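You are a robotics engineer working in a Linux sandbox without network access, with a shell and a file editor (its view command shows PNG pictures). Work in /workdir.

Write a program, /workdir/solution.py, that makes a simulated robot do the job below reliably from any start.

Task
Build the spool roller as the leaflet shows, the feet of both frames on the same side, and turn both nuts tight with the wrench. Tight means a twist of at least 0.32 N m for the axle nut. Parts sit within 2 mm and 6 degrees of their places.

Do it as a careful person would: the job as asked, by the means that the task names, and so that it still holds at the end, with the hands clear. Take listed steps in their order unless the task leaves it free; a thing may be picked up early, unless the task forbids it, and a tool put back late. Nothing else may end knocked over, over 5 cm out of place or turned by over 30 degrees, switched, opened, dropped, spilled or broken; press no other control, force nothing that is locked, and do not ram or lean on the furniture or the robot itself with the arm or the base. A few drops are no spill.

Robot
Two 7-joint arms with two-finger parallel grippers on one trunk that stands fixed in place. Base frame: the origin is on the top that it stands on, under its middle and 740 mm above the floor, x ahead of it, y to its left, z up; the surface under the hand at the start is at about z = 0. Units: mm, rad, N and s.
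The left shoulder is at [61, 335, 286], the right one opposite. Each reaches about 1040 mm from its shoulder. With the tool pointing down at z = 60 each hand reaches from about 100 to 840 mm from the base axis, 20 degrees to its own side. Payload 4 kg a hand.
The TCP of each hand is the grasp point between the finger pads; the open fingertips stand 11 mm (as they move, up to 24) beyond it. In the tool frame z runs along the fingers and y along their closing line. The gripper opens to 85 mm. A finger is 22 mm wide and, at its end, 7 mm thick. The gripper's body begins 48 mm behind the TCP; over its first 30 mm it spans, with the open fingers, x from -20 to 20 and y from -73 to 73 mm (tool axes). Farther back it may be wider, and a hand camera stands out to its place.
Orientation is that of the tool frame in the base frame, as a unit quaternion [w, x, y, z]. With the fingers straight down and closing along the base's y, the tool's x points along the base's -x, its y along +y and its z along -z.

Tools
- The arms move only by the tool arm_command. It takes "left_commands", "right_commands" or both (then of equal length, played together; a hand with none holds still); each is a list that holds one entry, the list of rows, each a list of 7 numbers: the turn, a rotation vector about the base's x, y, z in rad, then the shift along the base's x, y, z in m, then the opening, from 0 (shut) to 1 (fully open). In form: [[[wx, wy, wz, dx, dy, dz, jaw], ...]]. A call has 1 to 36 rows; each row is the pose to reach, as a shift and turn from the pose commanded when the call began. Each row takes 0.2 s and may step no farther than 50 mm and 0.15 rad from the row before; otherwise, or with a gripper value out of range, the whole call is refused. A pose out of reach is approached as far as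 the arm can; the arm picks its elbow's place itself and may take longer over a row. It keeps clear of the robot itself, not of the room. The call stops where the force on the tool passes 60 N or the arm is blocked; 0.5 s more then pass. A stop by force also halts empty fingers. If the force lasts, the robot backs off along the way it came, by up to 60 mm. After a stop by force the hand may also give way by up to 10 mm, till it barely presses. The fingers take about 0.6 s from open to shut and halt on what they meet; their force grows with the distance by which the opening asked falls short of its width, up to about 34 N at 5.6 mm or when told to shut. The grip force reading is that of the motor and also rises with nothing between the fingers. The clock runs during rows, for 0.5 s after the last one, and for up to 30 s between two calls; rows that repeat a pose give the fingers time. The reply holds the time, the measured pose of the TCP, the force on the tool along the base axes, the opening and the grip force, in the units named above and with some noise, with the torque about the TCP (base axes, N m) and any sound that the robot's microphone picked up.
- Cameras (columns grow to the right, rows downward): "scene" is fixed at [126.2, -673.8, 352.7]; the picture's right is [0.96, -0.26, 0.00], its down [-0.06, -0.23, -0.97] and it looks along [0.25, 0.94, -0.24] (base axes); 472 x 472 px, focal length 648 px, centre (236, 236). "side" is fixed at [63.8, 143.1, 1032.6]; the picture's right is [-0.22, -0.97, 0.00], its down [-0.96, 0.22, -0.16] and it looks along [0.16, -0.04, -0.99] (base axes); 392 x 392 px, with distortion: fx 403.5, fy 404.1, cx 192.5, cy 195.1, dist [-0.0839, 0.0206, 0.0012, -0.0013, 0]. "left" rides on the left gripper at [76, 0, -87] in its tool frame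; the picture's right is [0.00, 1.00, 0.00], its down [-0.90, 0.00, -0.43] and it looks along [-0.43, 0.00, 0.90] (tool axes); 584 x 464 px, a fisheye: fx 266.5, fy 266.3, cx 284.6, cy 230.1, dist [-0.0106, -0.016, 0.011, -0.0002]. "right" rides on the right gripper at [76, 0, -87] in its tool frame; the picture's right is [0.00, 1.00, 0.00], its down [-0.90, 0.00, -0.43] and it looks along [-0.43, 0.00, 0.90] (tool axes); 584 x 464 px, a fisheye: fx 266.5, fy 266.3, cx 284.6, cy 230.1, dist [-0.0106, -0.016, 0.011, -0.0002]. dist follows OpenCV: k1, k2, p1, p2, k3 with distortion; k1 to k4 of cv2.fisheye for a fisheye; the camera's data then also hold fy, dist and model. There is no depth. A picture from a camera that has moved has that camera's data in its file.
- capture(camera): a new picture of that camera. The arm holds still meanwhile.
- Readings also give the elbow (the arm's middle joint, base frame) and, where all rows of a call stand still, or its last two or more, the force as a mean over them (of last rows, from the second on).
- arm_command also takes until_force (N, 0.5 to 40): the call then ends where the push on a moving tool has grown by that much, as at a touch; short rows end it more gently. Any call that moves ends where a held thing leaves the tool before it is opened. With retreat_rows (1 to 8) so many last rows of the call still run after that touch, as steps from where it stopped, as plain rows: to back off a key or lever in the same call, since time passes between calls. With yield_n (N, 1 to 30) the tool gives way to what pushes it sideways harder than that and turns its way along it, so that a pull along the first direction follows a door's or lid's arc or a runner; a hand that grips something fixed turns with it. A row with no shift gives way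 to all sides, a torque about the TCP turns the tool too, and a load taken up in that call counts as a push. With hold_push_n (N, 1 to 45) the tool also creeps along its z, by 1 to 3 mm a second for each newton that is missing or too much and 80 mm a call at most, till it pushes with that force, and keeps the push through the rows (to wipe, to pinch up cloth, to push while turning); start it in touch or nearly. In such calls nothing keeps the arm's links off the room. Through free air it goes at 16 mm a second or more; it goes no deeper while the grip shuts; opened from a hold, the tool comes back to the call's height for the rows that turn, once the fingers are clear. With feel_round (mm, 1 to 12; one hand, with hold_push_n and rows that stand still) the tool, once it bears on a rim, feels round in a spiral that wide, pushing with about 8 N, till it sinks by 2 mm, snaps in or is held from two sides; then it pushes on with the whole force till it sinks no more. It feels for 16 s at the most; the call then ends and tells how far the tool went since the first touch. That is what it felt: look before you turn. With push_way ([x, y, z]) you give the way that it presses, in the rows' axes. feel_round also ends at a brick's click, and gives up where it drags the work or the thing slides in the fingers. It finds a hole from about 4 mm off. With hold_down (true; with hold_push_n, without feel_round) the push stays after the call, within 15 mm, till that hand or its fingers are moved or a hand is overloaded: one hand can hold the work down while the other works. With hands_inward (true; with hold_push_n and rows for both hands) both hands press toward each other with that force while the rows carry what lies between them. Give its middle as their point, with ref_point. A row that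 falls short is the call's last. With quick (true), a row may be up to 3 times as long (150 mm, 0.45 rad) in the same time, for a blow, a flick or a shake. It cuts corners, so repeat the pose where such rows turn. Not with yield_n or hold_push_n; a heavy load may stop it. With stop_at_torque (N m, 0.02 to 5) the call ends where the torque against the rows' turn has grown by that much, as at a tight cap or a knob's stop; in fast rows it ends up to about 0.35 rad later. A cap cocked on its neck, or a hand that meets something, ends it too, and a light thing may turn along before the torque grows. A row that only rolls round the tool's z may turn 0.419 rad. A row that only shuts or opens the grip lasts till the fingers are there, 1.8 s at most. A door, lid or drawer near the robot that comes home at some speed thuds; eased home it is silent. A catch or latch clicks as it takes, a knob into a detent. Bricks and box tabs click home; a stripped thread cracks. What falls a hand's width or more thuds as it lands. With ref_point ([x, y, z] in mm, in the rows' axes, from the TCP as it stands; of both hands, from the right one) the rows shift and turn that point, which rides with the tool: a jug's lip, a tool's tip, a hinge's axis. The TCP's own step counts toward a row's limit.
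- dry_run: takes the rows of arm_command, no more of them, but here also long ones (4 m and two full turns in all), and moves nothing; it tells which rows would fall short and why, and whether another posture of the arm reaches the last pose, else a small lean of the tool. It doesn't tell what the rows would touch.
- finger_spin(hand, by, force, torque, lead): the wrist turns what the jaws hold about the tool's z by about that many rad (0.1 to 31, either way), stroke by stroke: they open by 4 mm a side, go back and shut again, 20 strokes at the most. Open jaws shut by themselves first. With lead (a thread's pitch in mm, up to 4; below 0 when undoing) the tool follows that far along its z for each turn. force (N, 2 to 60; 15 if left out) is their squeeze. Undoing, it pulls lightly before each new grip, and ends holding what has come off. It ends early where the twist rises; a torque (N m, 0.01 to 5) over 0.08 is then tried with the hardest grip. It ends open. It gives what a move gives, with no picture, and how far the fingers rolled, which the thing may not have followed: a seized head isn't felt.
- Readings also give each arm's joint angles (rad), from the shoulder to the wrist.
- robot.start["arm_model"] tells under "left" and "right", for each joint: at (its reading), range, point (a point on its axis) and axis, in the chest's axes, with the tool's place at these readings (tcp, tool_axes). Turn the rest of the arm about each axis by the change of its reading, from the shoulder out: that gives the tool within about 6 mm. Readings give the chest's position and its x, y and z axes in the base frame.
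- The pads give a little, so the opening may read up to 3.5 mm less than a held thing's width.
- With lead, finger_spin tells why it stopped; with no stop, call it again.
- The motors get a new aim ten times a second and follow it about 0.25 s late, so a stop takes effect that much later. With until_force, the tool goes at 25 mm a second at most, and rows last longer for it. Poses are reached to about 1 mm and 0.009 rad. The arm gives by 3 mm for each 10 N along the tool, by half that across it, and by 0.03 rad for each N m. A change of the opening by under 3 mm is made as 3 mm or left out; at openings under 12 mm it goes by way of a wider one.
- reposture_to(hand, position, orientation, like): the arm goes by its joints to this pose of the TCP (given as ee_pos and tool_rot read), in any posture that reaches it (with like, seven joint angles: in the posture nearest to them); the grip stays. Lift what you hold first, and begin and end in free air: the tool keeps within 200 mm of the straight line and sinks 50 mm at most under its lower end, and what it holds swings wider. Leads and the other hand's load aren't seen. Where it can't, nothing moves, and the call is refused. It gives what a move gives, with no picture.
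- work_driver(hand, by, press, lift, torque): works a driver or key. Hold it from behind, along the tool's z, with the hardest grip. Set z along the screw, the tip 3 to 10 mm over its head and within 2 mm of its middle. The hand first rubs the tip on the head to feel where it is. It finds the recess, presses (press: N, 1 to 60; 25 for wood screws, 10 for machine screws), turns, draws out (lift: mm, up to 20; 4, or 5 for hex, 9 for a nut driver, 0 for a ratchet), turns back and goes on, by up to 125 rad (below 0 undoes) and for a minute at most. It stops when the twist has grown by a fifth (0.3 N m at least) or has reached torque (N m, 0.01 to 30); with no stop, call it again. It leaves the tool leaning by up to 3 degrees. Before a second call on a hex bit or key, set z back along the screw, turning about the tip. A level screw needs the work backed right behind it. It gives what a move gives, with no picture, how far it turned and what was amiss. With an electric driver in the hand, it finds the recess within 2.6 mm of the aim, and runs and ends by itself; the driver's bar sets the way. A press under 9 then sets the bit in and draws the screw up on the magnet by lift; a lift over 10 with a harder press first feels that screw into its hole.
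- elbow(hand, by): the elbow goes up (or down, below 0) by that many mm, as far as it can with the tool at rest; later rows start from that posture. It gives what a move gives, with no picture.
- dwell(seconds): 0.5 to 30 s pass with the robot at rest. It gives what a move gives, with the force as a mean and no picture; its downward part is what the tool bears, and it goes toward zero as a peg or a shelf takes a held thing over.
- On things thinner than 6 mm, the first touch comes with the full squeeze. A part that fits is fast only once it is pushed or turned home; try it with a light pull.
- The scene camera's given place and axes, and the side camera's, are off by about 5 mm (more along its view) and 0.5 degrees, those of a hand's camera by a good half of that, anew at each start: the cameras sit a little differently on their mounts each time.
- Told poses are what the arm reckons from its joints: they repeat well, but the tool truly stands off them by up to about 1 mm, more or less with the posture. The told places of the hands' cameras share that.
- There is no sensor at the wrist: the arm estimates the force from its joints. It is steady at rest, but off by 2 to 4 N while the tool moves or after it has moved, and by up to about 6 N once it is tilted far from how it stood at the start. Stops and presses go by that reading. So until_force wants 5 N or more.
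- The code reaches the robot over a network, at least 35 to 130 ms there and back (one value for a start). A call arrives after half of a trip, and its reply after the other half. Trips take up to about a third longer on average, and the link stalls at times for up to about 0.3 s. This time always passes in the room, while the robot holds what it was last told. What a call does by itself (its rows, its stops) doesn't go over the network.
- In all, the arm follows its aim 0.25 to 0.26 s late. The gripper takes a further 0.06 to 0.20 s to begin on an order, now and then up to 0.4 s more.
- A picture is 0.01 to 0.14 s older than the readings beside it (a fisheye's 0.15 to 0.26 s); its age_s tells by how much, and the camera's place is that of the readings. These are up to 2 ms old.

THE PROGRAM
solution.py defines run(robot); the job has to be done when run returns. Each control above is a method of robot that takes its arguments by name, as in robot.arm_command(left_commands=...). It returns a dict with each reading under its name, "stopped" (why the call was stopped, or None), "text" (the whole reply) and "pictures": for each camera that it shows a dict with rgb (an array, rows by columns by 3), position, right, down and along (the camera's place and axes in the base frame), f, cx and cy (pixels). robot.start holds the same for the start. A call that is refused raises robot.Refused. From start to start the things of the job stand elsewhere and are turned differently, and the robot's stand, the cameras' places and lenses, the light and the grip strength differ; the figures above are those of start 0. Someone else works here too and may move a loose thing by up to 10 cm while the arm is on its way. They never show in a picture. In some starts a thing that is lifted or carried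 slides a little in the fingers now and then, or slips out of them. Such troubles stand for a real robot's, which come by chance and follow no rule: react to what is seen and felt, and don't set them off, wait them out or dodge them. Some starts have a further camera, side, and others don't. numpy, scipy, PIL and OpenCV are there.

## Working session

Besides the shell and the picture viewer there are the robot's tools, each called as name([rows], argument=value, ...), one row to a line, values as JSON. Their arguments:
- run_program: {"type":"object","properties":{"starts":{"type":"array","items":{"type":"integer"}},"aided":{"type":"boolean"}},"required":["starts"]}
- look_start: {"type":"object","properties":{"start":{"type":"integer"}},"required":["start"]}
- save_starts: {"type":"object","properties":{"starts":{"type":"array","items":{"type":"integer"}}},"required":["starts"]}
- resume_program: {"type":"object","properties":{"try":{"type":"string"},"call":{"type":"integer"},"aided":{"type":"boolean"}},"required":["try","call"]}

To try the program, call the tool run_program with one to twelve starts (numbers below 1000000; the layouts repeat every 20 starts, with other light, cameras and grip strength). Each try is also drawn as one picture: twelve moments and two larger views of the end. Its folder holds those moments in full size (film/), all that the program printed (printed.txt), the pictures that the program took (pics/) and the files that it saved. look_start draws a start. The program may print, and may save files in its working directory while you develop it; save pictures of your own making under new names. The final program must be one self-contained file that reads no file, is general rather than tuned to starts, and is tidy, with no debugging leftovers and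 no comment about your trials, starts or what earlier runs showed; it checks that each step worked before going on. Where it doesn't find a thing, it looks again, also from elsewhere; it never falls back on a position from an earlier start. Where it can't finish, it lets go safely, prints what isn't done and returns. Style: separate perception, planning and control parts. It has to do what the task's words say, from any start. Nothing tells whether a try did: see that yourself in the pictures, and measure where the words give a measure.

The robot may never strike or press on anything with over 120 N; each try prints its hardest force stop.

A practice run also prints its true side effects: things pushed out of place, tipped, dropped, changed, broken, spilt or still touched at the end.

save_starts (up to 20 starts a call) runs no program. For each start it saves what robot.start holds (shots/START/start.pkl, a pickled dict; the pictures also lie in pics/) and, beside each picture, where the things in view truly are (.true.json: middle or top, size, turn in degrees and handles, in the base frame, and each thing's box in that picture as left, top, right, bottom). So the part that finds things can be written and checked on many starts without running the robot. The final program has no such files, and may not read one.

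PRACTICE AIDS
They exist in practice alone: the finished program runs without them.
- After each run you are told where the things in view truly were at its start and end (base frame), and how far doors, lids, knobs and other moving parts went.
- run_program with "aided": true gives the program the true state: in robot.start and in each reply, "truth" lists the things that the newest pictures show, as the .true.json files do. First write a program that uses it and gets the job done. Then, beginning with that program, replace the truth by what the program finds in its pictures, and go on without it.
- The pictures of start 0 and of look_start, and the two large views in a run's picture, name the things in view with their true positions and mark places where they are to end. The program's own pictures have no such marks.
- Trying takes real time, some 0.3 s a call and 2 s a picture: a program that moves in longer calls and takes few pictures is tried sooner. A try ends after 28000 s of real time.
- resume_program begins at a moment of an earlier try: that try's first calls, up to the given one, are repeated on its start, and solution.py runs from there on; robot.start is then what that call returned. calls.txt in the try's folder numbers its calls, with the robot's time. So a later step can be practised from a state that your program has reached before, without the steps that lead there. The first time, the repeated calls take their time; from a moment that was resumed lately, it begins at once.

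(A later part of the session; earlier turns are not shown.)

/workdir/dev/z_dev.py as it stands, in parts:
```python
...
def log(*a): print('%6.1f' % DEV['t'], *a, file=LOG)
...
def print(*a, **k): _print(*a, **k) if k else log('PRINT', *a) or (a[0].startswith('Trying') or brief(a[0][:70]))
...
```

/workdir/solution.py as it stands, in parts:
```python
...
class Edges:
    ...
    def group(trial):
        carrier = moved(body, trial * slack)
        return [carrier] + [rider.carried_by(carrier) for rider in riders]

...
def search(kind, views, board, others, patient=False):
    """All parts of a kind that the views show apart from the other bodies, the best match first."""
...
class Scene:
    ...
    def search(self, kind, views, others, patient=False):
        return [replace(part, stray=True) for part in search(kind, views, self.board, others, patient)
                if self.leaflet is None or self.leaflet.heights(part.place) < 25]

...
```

View /workdir/dev/s406.png

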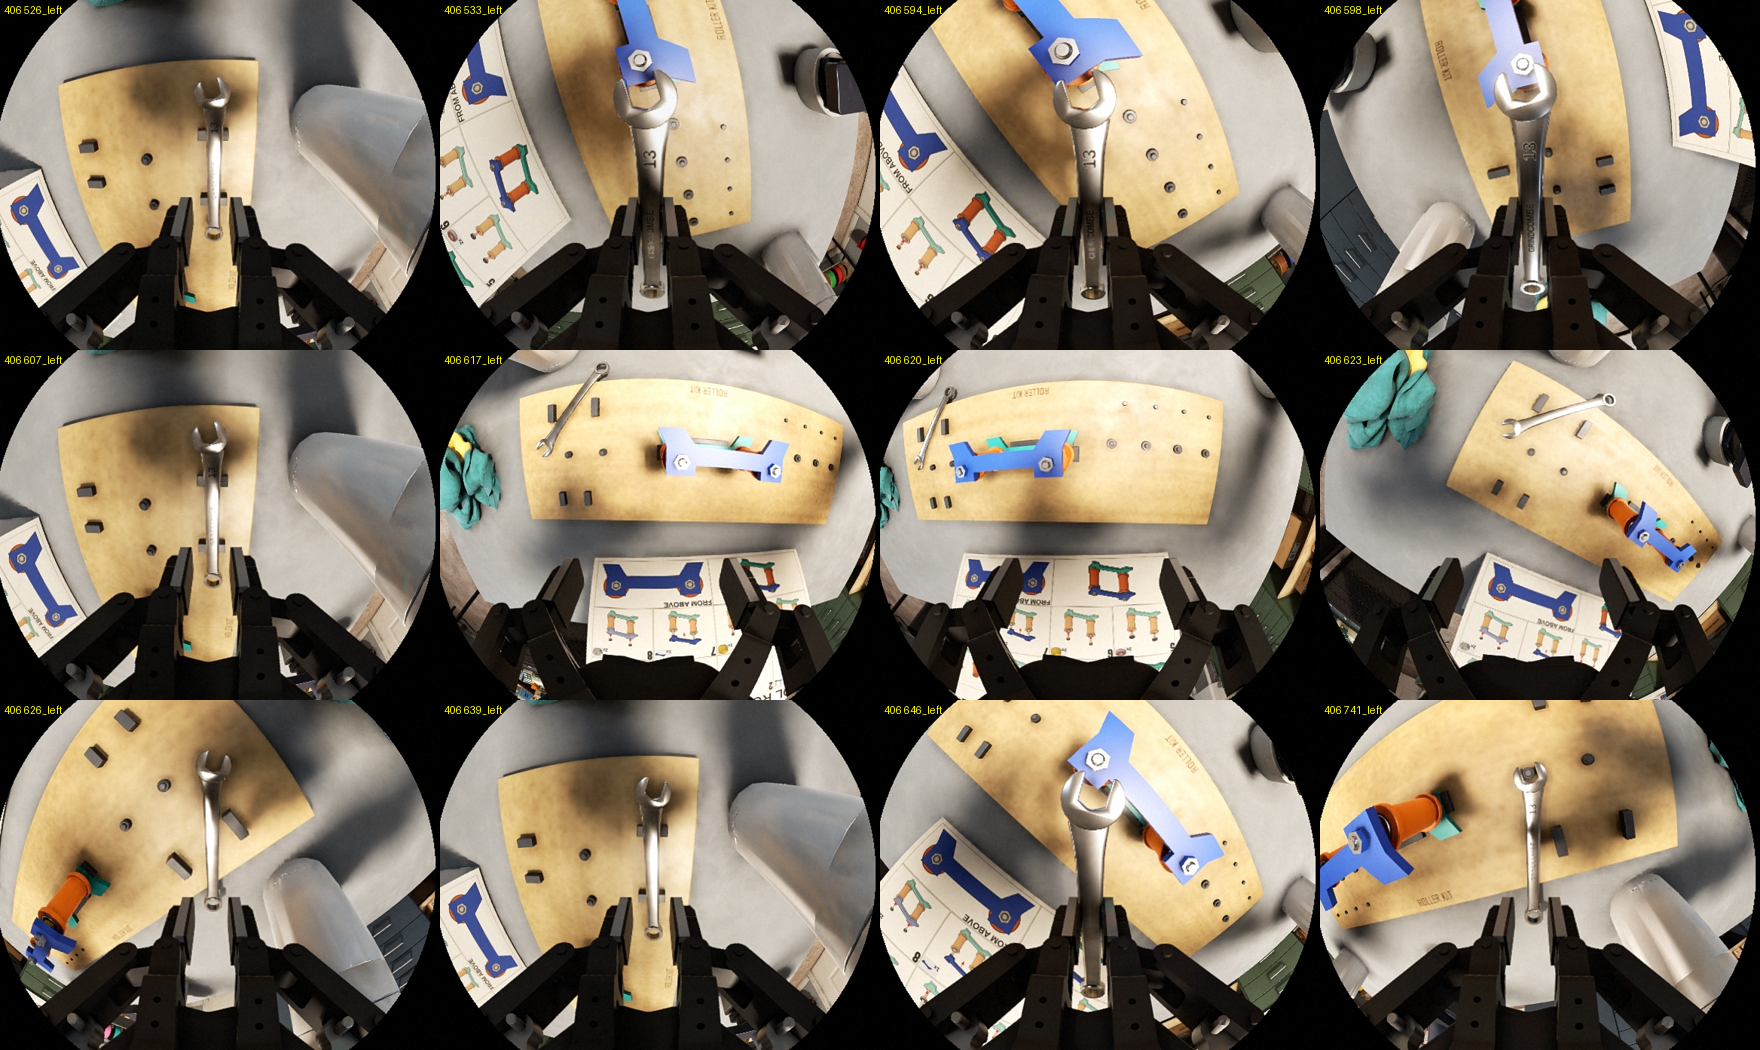

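View /workdir/dev/s411.png

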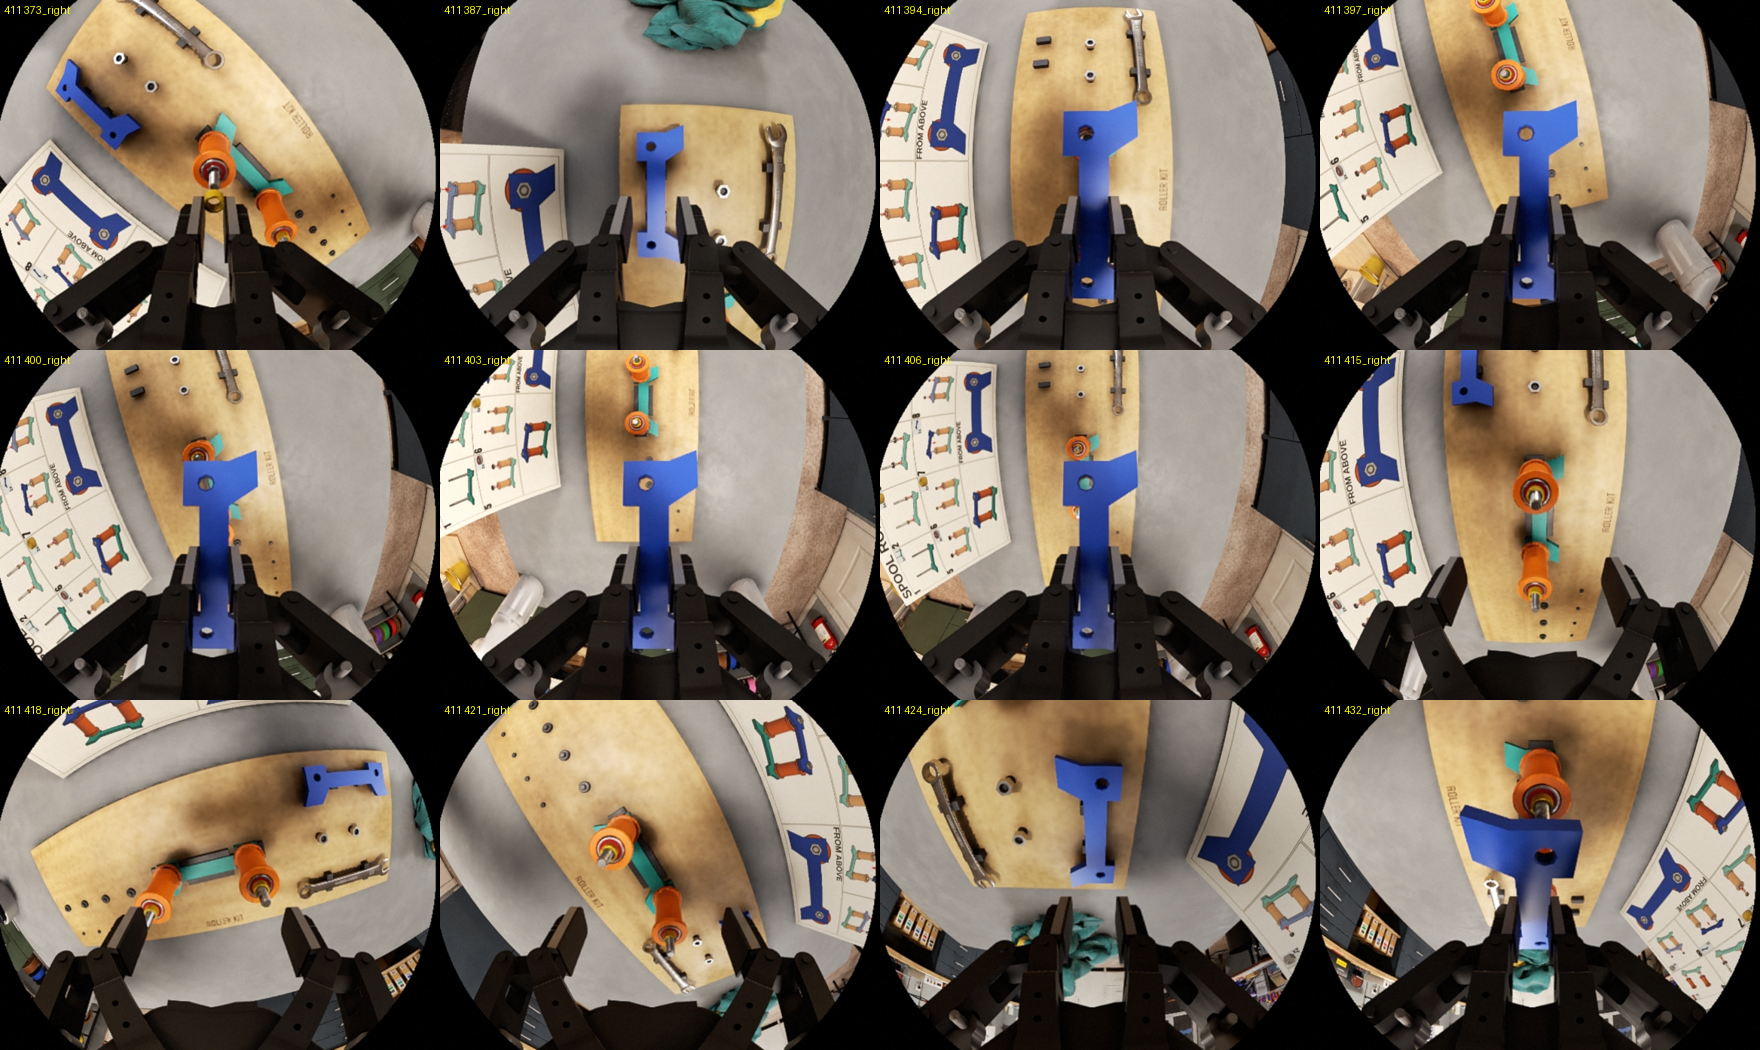

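```bash
cd /workdir; python3 - <<'P'
ends={400:(-92,58,42),401:(-93,118,43),402:(-91,59,-77),403:(-93,57,56),404:(-91,119,44),405:(-91,44,44),406:(-92,42,-17),407:(-92,58,57),408:(-92,58,117),409:(-92,59,-18),410:(-92,43,58),411:(-2,88,132)}
print({s:[(n-f+7)%15-7 for n in ns] for s,(f,*ns) in ends.items()})
P
echo; diff <(sed -n '/def stroke/,/def draw_off/p' src_v6/e_job.py) <(sed -n '/def stroke/,/def draw_off/p' src/e_job.py) && echo "stroke same as v6"; grep -n "TIGHT =\|PRY =" src_v6/e_job.py; sed -n '/def twist_at/,/^$/p' src/d_control.py; ls runs/017_start188; grep -n -i "twist\|load" dev/z_dev.py | head; cat dev/rl.py | head -30
```

```text
{400: [0, -1], 401: [1, 1], 402: [0, -1], 403: [0, -1], 404: [0, 0], 405: [0, 0], 406: [-1, 0], 407: [0, -1], 408: [0, -1], 409: [1, -1], 410: [0, 0], 411: [0, -1]}

stroke same as v6
13:TIGHT = 0.88            # the felt load at which a nut has stopped turning, about twice the twist that the task asks
14:PRY = 0.3               # a twist also pries the fingers open: so much is added to that load for each mm
    def twist_at(self, pose):
        """Goes to a pose close by; gives the twist that is felt against turning clockwise, in N m."""
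        self.follow([pose] * 2)
        return self.torque[2]

calls.txt
film
film.png
log.txt
looks.pkl
pics
printed.txt
solution.py
63:    DEV['peak'] = max(DEV.get('peak', 0), r); log('TWIST %.2f = T %.2f lag %.3f' % (r, s.torque[2], wrap(s.pose.yaw - s.aimed.yaw)), 'yaw %.1f' % (s.pose.yaw / DEG))
64:wrapm(Arm, 'twist_at', _tw)
"""reload looks of a real run"""
from ds import *
S=globals(); src(S,'a-e')
KINDS={k.name:k for k in (AXLE_FRAME,SIDE_FRAME,SPACER,ROLLER,BEARING,NUT,SPANNER,BOARD)}
def body(s): return s and Body(KINDS[s[0]],s[1].copy(),s[2].copy(),s[3])
class Run:
    def __init__(s,name):
        s.d='/workdir/runs/'+name; s.L=pickle.load(open(s.d+'/looks.pkl','rb')); s.st=int(name.split('start')[1])
        fs=sorted(glob.glob(s.d+'/pics/*.png'),key=lambda f:int(os.path.basename(f).split('_')[0])); s.fs=[f for f in fs if not os.path.basename(f).startswith('000_')]
    def view(s,k):
        l=s.L[k]; m=Mount.__new__(Mount); m.__dict__.update(l['mount'])
        return View(dict(l['pic'],rgb=cv2.imread(s.fs[k])[...,::-1].copy()),l['tcp'],l['w'],m)
    def scene(s,k):
        l=s.L[k]; sc=Scene(); sc.frame,sc.board=body(l['frame']),body(l['board']); sc.loose=[body(b) for b in l['loose']]; sc.mounted=[body(b) for b in l['mounted']]
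        sc.leaflet=l['leaflet'] and Slope(**l['leaflet']); return sc
    def held(s,k): return body(s.L[k]['held'])
    def planner(s,k):
        st=pickle.load(open(f'/workdir/shots/{s.st%20}/start.pkl','rb'))
        class R: start=st
        arms=[Arm(R,h) for h in('right','left')]
        for a in arms: a.calibrated=True; a.roll=np.pi; a.resting=a.side!=s.L[k]['side']
        return Planner(s.scene(k),arms)
    def truth(s,k,name): return [t for t in s.L[k]['truth'] if name in t['name']]
```

```bash
cd /workdir; grep -n '#\|"""' solution.py | sed 's/^\([0-9]*\):.*\(#.*\)$/\1 \2/' | grep -v '=====\|-----' | cut -c1-150 | sed 's/  */ /g'; grep -n "print(" solution.py
```

```text
1:"""Builds the spool roller from its kit and tightens both nuts with the spanner.
5:"""
17 # Geometry and the kit
25: """A step did not work."""
29: """No pose is both in reach and clear for what is to be done at a place."""
53: """The axes of a part that has fallen over: its bore points along this yaw, and its y is up."""
78: """Distance as seen from above."""
83: """A convex outline (counter-clockwise, in its body's xy plane) drawn out along z."""
95: """How far along each ray from the eye the prism begins; infinite where it is missed."""
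104: """Points of the silhouette seen from the eye: their tangents, their outward directions,
105: and how wide the side face looks that lies between each of them and the nearer end face."""
138: """Either frame: x runs through its two holes, and its feet point along -y."""
145: """Points given from the spanner's ring along its handle, in the axes of its jaw."""
150: """The open jaw, or only its upper face: the origin lies where a nut sits in it, and x points out of it."""
152 # it lies behind four flats of the nut
169 # the colour feature that sets it off
170 # the prisms that show this colour
171 # the prisms that take up room
173 # between the fingers
174 # where the board has a peg or rest for it: x, y, height of its middle, yaw
175 # rims in its upper face inside which the colour ends
176 # those of its solid prisms that may hide the coloured ones
187 # from the middle of the spanner's ring, along and across its handle
212 # The leaflet's steps: each kind of part with the height of its middle, and where along the frame it goes.
222 # how well it matched the pictures
223 # and what share of its outline the best of them showed
224 # those pictures
225 # it has fallen or was moved, and may lean on something
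241: """The same body in the axes of something that has a place and axes."""
257: """The point of a spanner's handle that lies so far from its ring."""
266: """How far points lie outside the board as seen from above; below zero where they are over it."""
271: """How high the bodies reach on a circle round a point, as seen from above."""
278: """How far the fingertips stand beyond the TCP at this opening."""
283: """Pads, finger backs and links from this opening to a wider one, as ranges along the tool's x, y and z."""
293 # Perception
312 # features that may rise or fall at an edge
313 # what a feature has to reach just inside an edge
316 # parts between the fingers
317 # however it is turned
318 # all that shows of a nut on edge: its slopes mirror the board
319 # a small part that falls may come to rest on a frame or on a mounted roller
320 # at first, and with patience
321 # fall of a colour feature per pixel that counts as a full edge
330: """High all over a small thing that breaks an even shade, be it lighter or darker."""
336: """How a camera sits on its hand: place and axes (as rows) in the tool frame."""
345: """A picture of a hand's fisheye camera, with the pose and opening of that hand."""
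386: """Which points are in the picture and not hidden by the hand or by the other bodies."""
412: """Silhouette points of a body, each with the edge that was found for it in a view."""
426: """The colour feature that sets a body off where and as it rests, and the prisms that show it."""
428 # its ends are in shade
430 # the table is as grey
438: """Looks across the body's visible silhouette for the fall of its colour, up to reach pixels off."""
472 # two edges that run into one
482: """Robust least squares for unknowns that are scaled to a plausible size of one about zero."""
493: """Moves a body till its silhouettes lie on the edges in the views, and scores the match from 0 to 1.
495: slack tells how far it may plausibly shift along and turn about x, y and z. Riders move with it."""
514 # a bright nut looks larger
520: """Corrects a camera's mount so that views from all round agree on where these level bodies lie."""
540: """Which pixels stand out from their surroundings by a colour."""
545 # against the table, the board's wood is yellowish too
555: """Masks of what is grey against the board, breaks the even shade of the table, or lies on the side frame."""
565: """The pixels of each patch that shows a colour."""
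567 # an axle may cross its frame
578: """Whether there is something to rest on at this height, under a place or so far round it."""
586: """The poses in which a part of this kind, resting on the board, the table or a ledge, could make this patch."""
601 # of a bearing on edge, the face toward the eye shows
604 # turned over, it is mirrored
616: """How a part may differ from a guess: a lying roller may rest aslant on an edge, and a fallen frame on anything."""
628: """Refits a spacer as lying, whichever way its bore may point."""
635: """Refits a spacer as standing or as lying, by whether its dark bore shows from above."""
648: """A nut as seen from above on the side frame, or None: its corners show as a sixfold swell of its outline."""
663: """Where in the tool frame a held spanner's jaw is seen, or None. It sways aside under load, and may sag."""
673: """Whether a body's middle lies in another one, or so close to it that both cannot be there."""
679: """Those prisms of a known body that may be taken for a part of this kind, or hide one."""
686: """All parts of a kind that the views show apart from the other bodies, the best match first."""
700 # grey things are easily mistaken from afar
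709: """Near the board's edge, one view does not tell whether a part rests on it or on the table: earlier ones decide."""
718: """A part on the table, moved out of the board if it was seen to reach into that."""
726: """The board, whose nest in the middle holds the axle frame."""
733: """A board that leans, as the leaflet does: its foot line and how it rises behind that."""
746: """Marks that stand above the table beside the board, triangulated from pairs of views."""
765: """The leaflet's face, as the steep plane that holds most of the raised marks."""
789: """What is known of the table: board, axle frame, leaflet, the loose parts and those mounted."""
794 # in the frame's own axes
795 # holders whose part has been taken
796 # parts that seemed to be there, and then were not or could not be taken
806: """How many parts of a kind are still to be used."""
811: """A part as it would sit on the frame, in the frame's own axes."""
819: """Takes the frame to be there; the board and what lies on it go with it."""
828: """Finds the axle frame and the board under it anywhere in the views; tells whether that worked."""
841: """Corrects the frame's place by a close view of it and of what it carries; tells whether it is still there."""
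843 # the board's long edges show the turn best
851: """Looks for missing parts of a kind, on their holders and elsewhere; with patience, also where it was in vain before."""
873: """Refits a loose part to a fresh view, or finds where it has gone; None if the view does not show it."""
880 # from afar it is not plain whether it lies flat or stands on edge
897: """Standing rollers are tall enough to be in the hand's way: notes one that is no longer where it was."""
906: """Where in the tool frame a held part is seen to be. Of a small one only a slide along the fingers shows well."""
919: """The side frame on the axles, which shows how the work sways and turns under the spanner."""
924: """How far above its seat a part sits on the axle; None if the view shows none there."""
937 # Planning
940 # between two places the hand and its load stay above this
941 # the fingertips' height for a look at a part: above a standing roller
942 # the TCP's height at which an axle between the fingers nears the palm
947 # the hand's roll at either end of a stroke on a nut
948 # from one flat of a nut to the next
949 # the longest pull of the spanner
950 # drawn back so far, its jaw is clear of the nut
951 # a part that has fallen badly is dragged so far
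952 # by how much these may come to hang lower than they were taken
953 # short enough to fall on their faces when they are let go aslant
954 # these lie on rests
960: """A pose of the tool: fingers down and turned by yaw. A tilt leans the hand toward that yaw, camera on top."""
975: """The pose that brings a point of the tool frame to a point of the base frame."""
995: """Poses, one for each row, on the straight way to the goal."""
1003: """What one arm can reach with its elbow up."""
1005 # Least and greatest value, and the distance from them at which the strain begins.
1006 # from the shoulder to the wrist
1007 # the wrist's bend
1008 # the forearm's twist
1009 # the hand's roll
1010 # from the shoulder to the wrist, seen from above
1011 # the same from the other shoulder, less the room that a lean takes
1012 # how far the wrist is ahead of the shoulder
1037: """Zero well inside the limits, one at a limit and infinite beyond."""
1042: """Poses on the way to the goal that takes the wrist round the shoulder and keeps the roll in its range."""
1060: """High and out to its own side, clear of the other arm."""
1066: """Points all over the faces of boxes."""
1078: """The fingers as they sweep from one opening to the other, and the bulk behind: links, cameras and wrist."""
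1086: """The height of all that stands on the table, on a grid of 1 mm round the board."""
1098 # the robot's trunk
1101 # room for things that were not seen
1121: """How far the points must rise to clear all that lies within a margin of them; high ones also mind the shoulders."""
1128: """A cost for how narrow it is for the hand, and the pose raised by what it needs, up to rise."""
1138: """Points of the board with at least so much level room round them, each with that room."""
1146: """Where the fingers may take a part: a point of it that lies so deep between them, and the hand's choices."""
1153 # by which it is worse than the part's best hold
1157: """The holds of a part. A stray one has spare ones, by which to get it out of a narrow place."""
1186: """A cost for how little of a small lying part's length the pads cover."""
1199: """The hand's tilts at which a held part will stand when it is let go, the best first."""
1202 # there it nearly touches the board when let go
1210: """A small lying part between pads that have closed to this width: they hold it by its ends, or across its bore."""
1219 # the part in the tool frame
1220 # whether it can go on to its seat from this grasp
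1221 # whether it can be put down upright
1226: """Chooses arms, poses and ways that are in reach and clear of what the scene holds."""
1230 # poses at which something went wrong
1236: """What it costs this arm to get to a pose, and from there up by so much."""
1245: """The choice of least cost among tuples that begin with their cost."""
1252: """Poses from where the arm is up to a safe height, across, and down to the goal."""
1277: """An arm and a pose that bring its camera to a point, or as near to it as is in reach."""
1287: """A pose straight above a grasp from which to look at the part."""
1307: """The best grasp for a part: one that takes it to its seat, else one that takes it to a better place."""
1329 # the jaw belongs on the camera's side
1334: """Poses that have the held part on its seat, or as low over it as the palm allows, with their costs."""
1346: """A nut needs a long first stroke. The spanner needs room to turn, and best comes along the frame, which tips least so."""
1358: """How far the spanner can be pulled round from a pose and still be drawn off, and the worst cost on that way."""
1375: """Poses at this tilt that have the held part just over a free spot of the board, the best first."""
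1395: """A pose in which to let the held part go, upright if that can be, and how the part will rest there."""
1407 # it has yet to get back on its rests
1419 # either side up
1424: """Whether a lying part can be taken so that it stands when it is put down, even if it rolls a little."""
1429: """An arm, a pose with its shut fingertips on a part, and the shift that drags that part into the open."""
1448: """An arm and a pose in which the fingertips, astride an axle, are at this point of it."""
1459: """Under load the arm yields along its reach: the pads should lie that way."""
1463: """At a nut the wrist needs room to roll both ways."""
1467: """The fingers close along the line that they would at this yaw."""
1472 # Control
1476 # a row that only rolls the tool may turn it this far
1477 # the most that the arm yields to a push from below, for each N
1478 # how far it yields while it pushes a bearing along an axle
1480 # the fingers only run a nut down; it is for the spanner to tighten it
1481 # as it yields, the tool moves away from the shoulder by this share of that
1485: """One arm with its gripper and its camera."""
1492 # as last commanded: rows count from there
1493 # as last asked
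1494 # the part between the fingers, in the tool frame
1516: """Moves the reckoned aim by this share toward the measured pose."""
1521: """Plays rows of a turn and a shift, both counted from the aim."""
1532: """Moves through poses, one for each row; tells whether it was stopped on the way."""
1547: """Moves through poses in free air."""
1562: """Goes down toward a pose, slowly over its last stretch, till it meets that force; tells whether it did."""
1569: """Pushes something from so far above a pose straight down; tells how far above that pose it got.
1571: With a hard stop there, the rows lead on beyond it till the force is reached."""
1592: """Rolls the upright tool, clockwise as seen from above."""
1597: """Turns a nut down its thread stroke by stroke; tells whether it got snug on the way."""
1605: """Goes to a pose close by; gives the twist that is felt against turning clockwise, in N m."""
1611: """How far the first joint is turned from where the arm points; turned far, it soon reaches its end."""
1615: """Takes the usual posture, with the tool where it is."""
1629 # The job
1633 # a part counts as on its seat when it is seen no higher than this
1634 # or when it is felt no higher than this
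1637 # leaning so, the fingertips reach down an axle that is longer than they are
1638 # the spanner's jaw goes so far above the nut's middle, to be clear of the frame
1639 # and stops so far short of having the nut at its bottom
1640 # the felt load at which a nut has stopped turning, about twice the twist that the task asks
1641 # a twist also pries the fingers open: so much is added to that load for each mm
1644 # places for the camera, in the board's axes
1656 # by which the working arm holds its part
1657 # the nuts that the spanner has been turned on far enough
1666 # the fingers keep their opening till they are clear
1708: """Finds the board, the leaflet and the parts."""
1735: """Looks along the board and at the frame from all sides to learn how the camera sits; gives the former views."""
1753: """Looks from these stations, the nearest first, till so many loose parts of a kind are known.
1755: When it looks again, it does so from the other side and with more patience."""
1759 # a far station may be out of reach
1765: """The loose part of a kind that is nearest to a place; where none is known, the hands look about for one."""
1786: """How far above its seat a part sits on the axle, or None if there is none."""
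1803: """Whether a part that fell lies next to its axle, where the fingertips would feel it as well."""
1805 # it does not go down its thread by itself
1811: """The same for small parts high on the axle, which do not show well: the fingertips touch them, astride it."""
1823: """Takes the part of a kind that is nearest to a place, after a fresh look at it from above."""
1844: """Takes a part so that it can go on its seat; one that lies badly is first put in a better place."""
1845 # a part that fell close by must go before it is built over
1856: """Moves a roller away that crowds this place; else gives up the part there, so that it is looked for anew."""
1866: """Drags a part that may stand on edge, lean or lie in a corner into the open; tells whether it was felt there."""
1880 # right down to what it lies on, which is not well known
1902: """Lowers the held part till it touches, near this pose, and lets it go."""
1916: """Holds the part over the axles, looks at both, and gives the pose that has it on its seat."""
1931: """How far below the axles' tips the held part reaches at this pose."""
1938: """Lowers the held part to a pose, trying round about till it gets so far below; gives that pose, or None."""
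1943 # the felt force jumps as the arm turns from rising to sinking
1951: """Touches the axle's tip with the held part's rim; gives the pose at the height that this proves."""
1961: """Puts the held part on its axle and lets it go there."""
1966 # it grips the axle, maybe unfelt: the fingers only start it, and never draw it back
1972 # one long stroke starts it on the thread
1990: """Brings the fingertips over an axle, straight above a pose."""
1995: """Spins a nut down from so high till it is snug."""
2011: """Pushes a part from so high down to a hard stop at this pose; tells how far above that it stayed."""
2013 # a tight fit: go on from a load that is already there
2019: """Pushes a part down with the fingertips astride the axle; tells how far above its seat it was felt to stay."""
2023 # by which an upright hand falls short
2029 # shut fingers bring it level with the tip
2047: """The fingers open first: under load they may have folded in on the axle."""
2052: """Pinches the top of a roller from two sides, which sets it straight round its axle."""
2063: """Gets a part that is on the axle, so high over its seat, down onto it."""
2075: """Gets one part onto its seat, whatever comes between."""
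2085 # it may sit askew on the tip
2096: """Tells whether a step worked; if not, the hand is free again."""
2127: """The spanner with its jaw on a nut."""
2131: """The pose that has the jaw so far short of a nut, and open along the nut's x."""
2137: """A view, the spanner as it shows there, and whether it does."""
2145: """Holds the jaw over the way onto a nut, square to its flats; gives the side frame and, in its axes, the nut."""
2169: """The side frame as it is seen now, and whether the nut on it is so far out in front of the jaw."""
2176: """Slides the jaw onto a nut, watching that the work is not pushed away instead; tells whether it went on."""
2190: """Pulls the spanner till the nut is tight or the stroke ends, and eases off; tells whether it is tight."""
2193 # the twist that is felt at rest is half chance
2199 # the board takes no more twist than this
2203 # into the middle of the jaw's play
2207: """Draws the jaw off the nut. While a twist is left it clings and the work comes along: then it is eased anew."""
2225: """Turns a nut with the spanner's jaw, stroke by stroke, till it is tight."""
2236: """Tightens the nuts that are not tight yet, and sees to it that the spanner is put away."""
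2259: """Lets go of what the hand still holds and takes the arms out of the way."""
2105:        print(f"Trying again: {trouble}.")
2113:                print(f"Trying again: {further}.")
2269:                print(f"While withdrawing: {trouble}.")
2276:        print("The spool roller is built and both nuts are tight.")
2278:        print(f"Not done: {trouble}.")
```

```bash
cd /workdir; sed -n 58,66p dev/z_dev.py | cut -c1-220; python3 - <<'P'
import glob,re
for f in sorted(glob.glob('runs/017_start*/log.txt')):
    groups,cur=[],[]
    for l in open(f):
        m=re.search(r'TWIST (-?[\d.]+)',l)
        if m: cur.append(float(m.group(1)))
        elif cur and 'stroke' in l and ('True' in l or 'False' in l):
            groups.append((round(max(cur),2),'T' if 'True' in l else 'f')); cur=[]
    print(f.split('/')[1],groups)
P
cmp solution.py runs/024_start400/solution.py && echo "solution.py is the tested file"
```

```text
wrapm(Arm, 'spin_down', lambda s, r, a: log('spin', a, DEV['reply']['text'][:400].split('\n')[0], '|', s.stopped) or brief('spin%.0f%s' % (a, 'S' if r else '')))
def facts(tag):
    log('FACTS', tag, ' '.join('%s%s y%.0f t%.0f' % (t['name'].split()[-1 if 'nut' in t['name'] else 0], np.array(t['centre']), t['yaw'], t['tilt']) for t in DEV['truth'] if t['name'] in ('axle nut', 'spanner', 'axle fra
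wrapm(Job, 'stroke', lambda s, r, *a: brief('%s%.2f' % ('TIGHT' if r else 'flat', DEV.pop('peak', 0))))
def _tw(s, r, pose):
    DEV['peak'] = max(DEV.get('peak', 0), r); log('TWIST %.2f = T %.2f lag %.3f' % (r, s.torque[2], wrap(s.pose.yaw - s.aimed.yaw)), 'yaw %.1f' % (s.pose.yaw / DEG))
wrapm(Arm, 'twist_at', _tw)
def _lu(s, r, seat):
    top, nut = r; n = nut.carried_by(top); log('LINE_UP top', top.place, '%.1f s%.2f' % (top.yaw / DEG, top.score), 'nut', n.place, '%.1f' % (n.yaw / DEG), 'held', s.arm.held.place); facts('line_up')
017_start188 []
017_start189 []
017_start190 []
017_start191 []
017_start192 []
017_start193 []
017_start194 []
017_start195 []
017_start196 []
017_start197 []
017_start198 []
017_start199 []
solution.py is the tested file
```

```bash
cd /workdir; for d in runs/017_start*; do echo -n "${d##*_} "; grep -oh "TIGHT[0-9.]*" $d/printed.txt | tr '\n' ' '; echo; done
```

```text
start188 TIGHT0.79 TIGHT0.80 
start189 TIGHT0.94 TIGHT0.88 
start190 TIGHT0.79 TIGHT0.85 
start191 TIGHT0.80 TIGHT0.76 
start192 TIGHT0.74 TIGHT0.78 
start193 TIGHT1.29 TIGHT1.01 
start194 TIGHT0.85 TIGHT0.62 
start195 TIGHT1.01 TIGHT0.72 
start196 TIGHT0.80 TIGHT0.96 
start197 TIGHT0.88 TIGHT0.84 
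start198 TIGHT0.96 TIGHT0.98 
start199 
```

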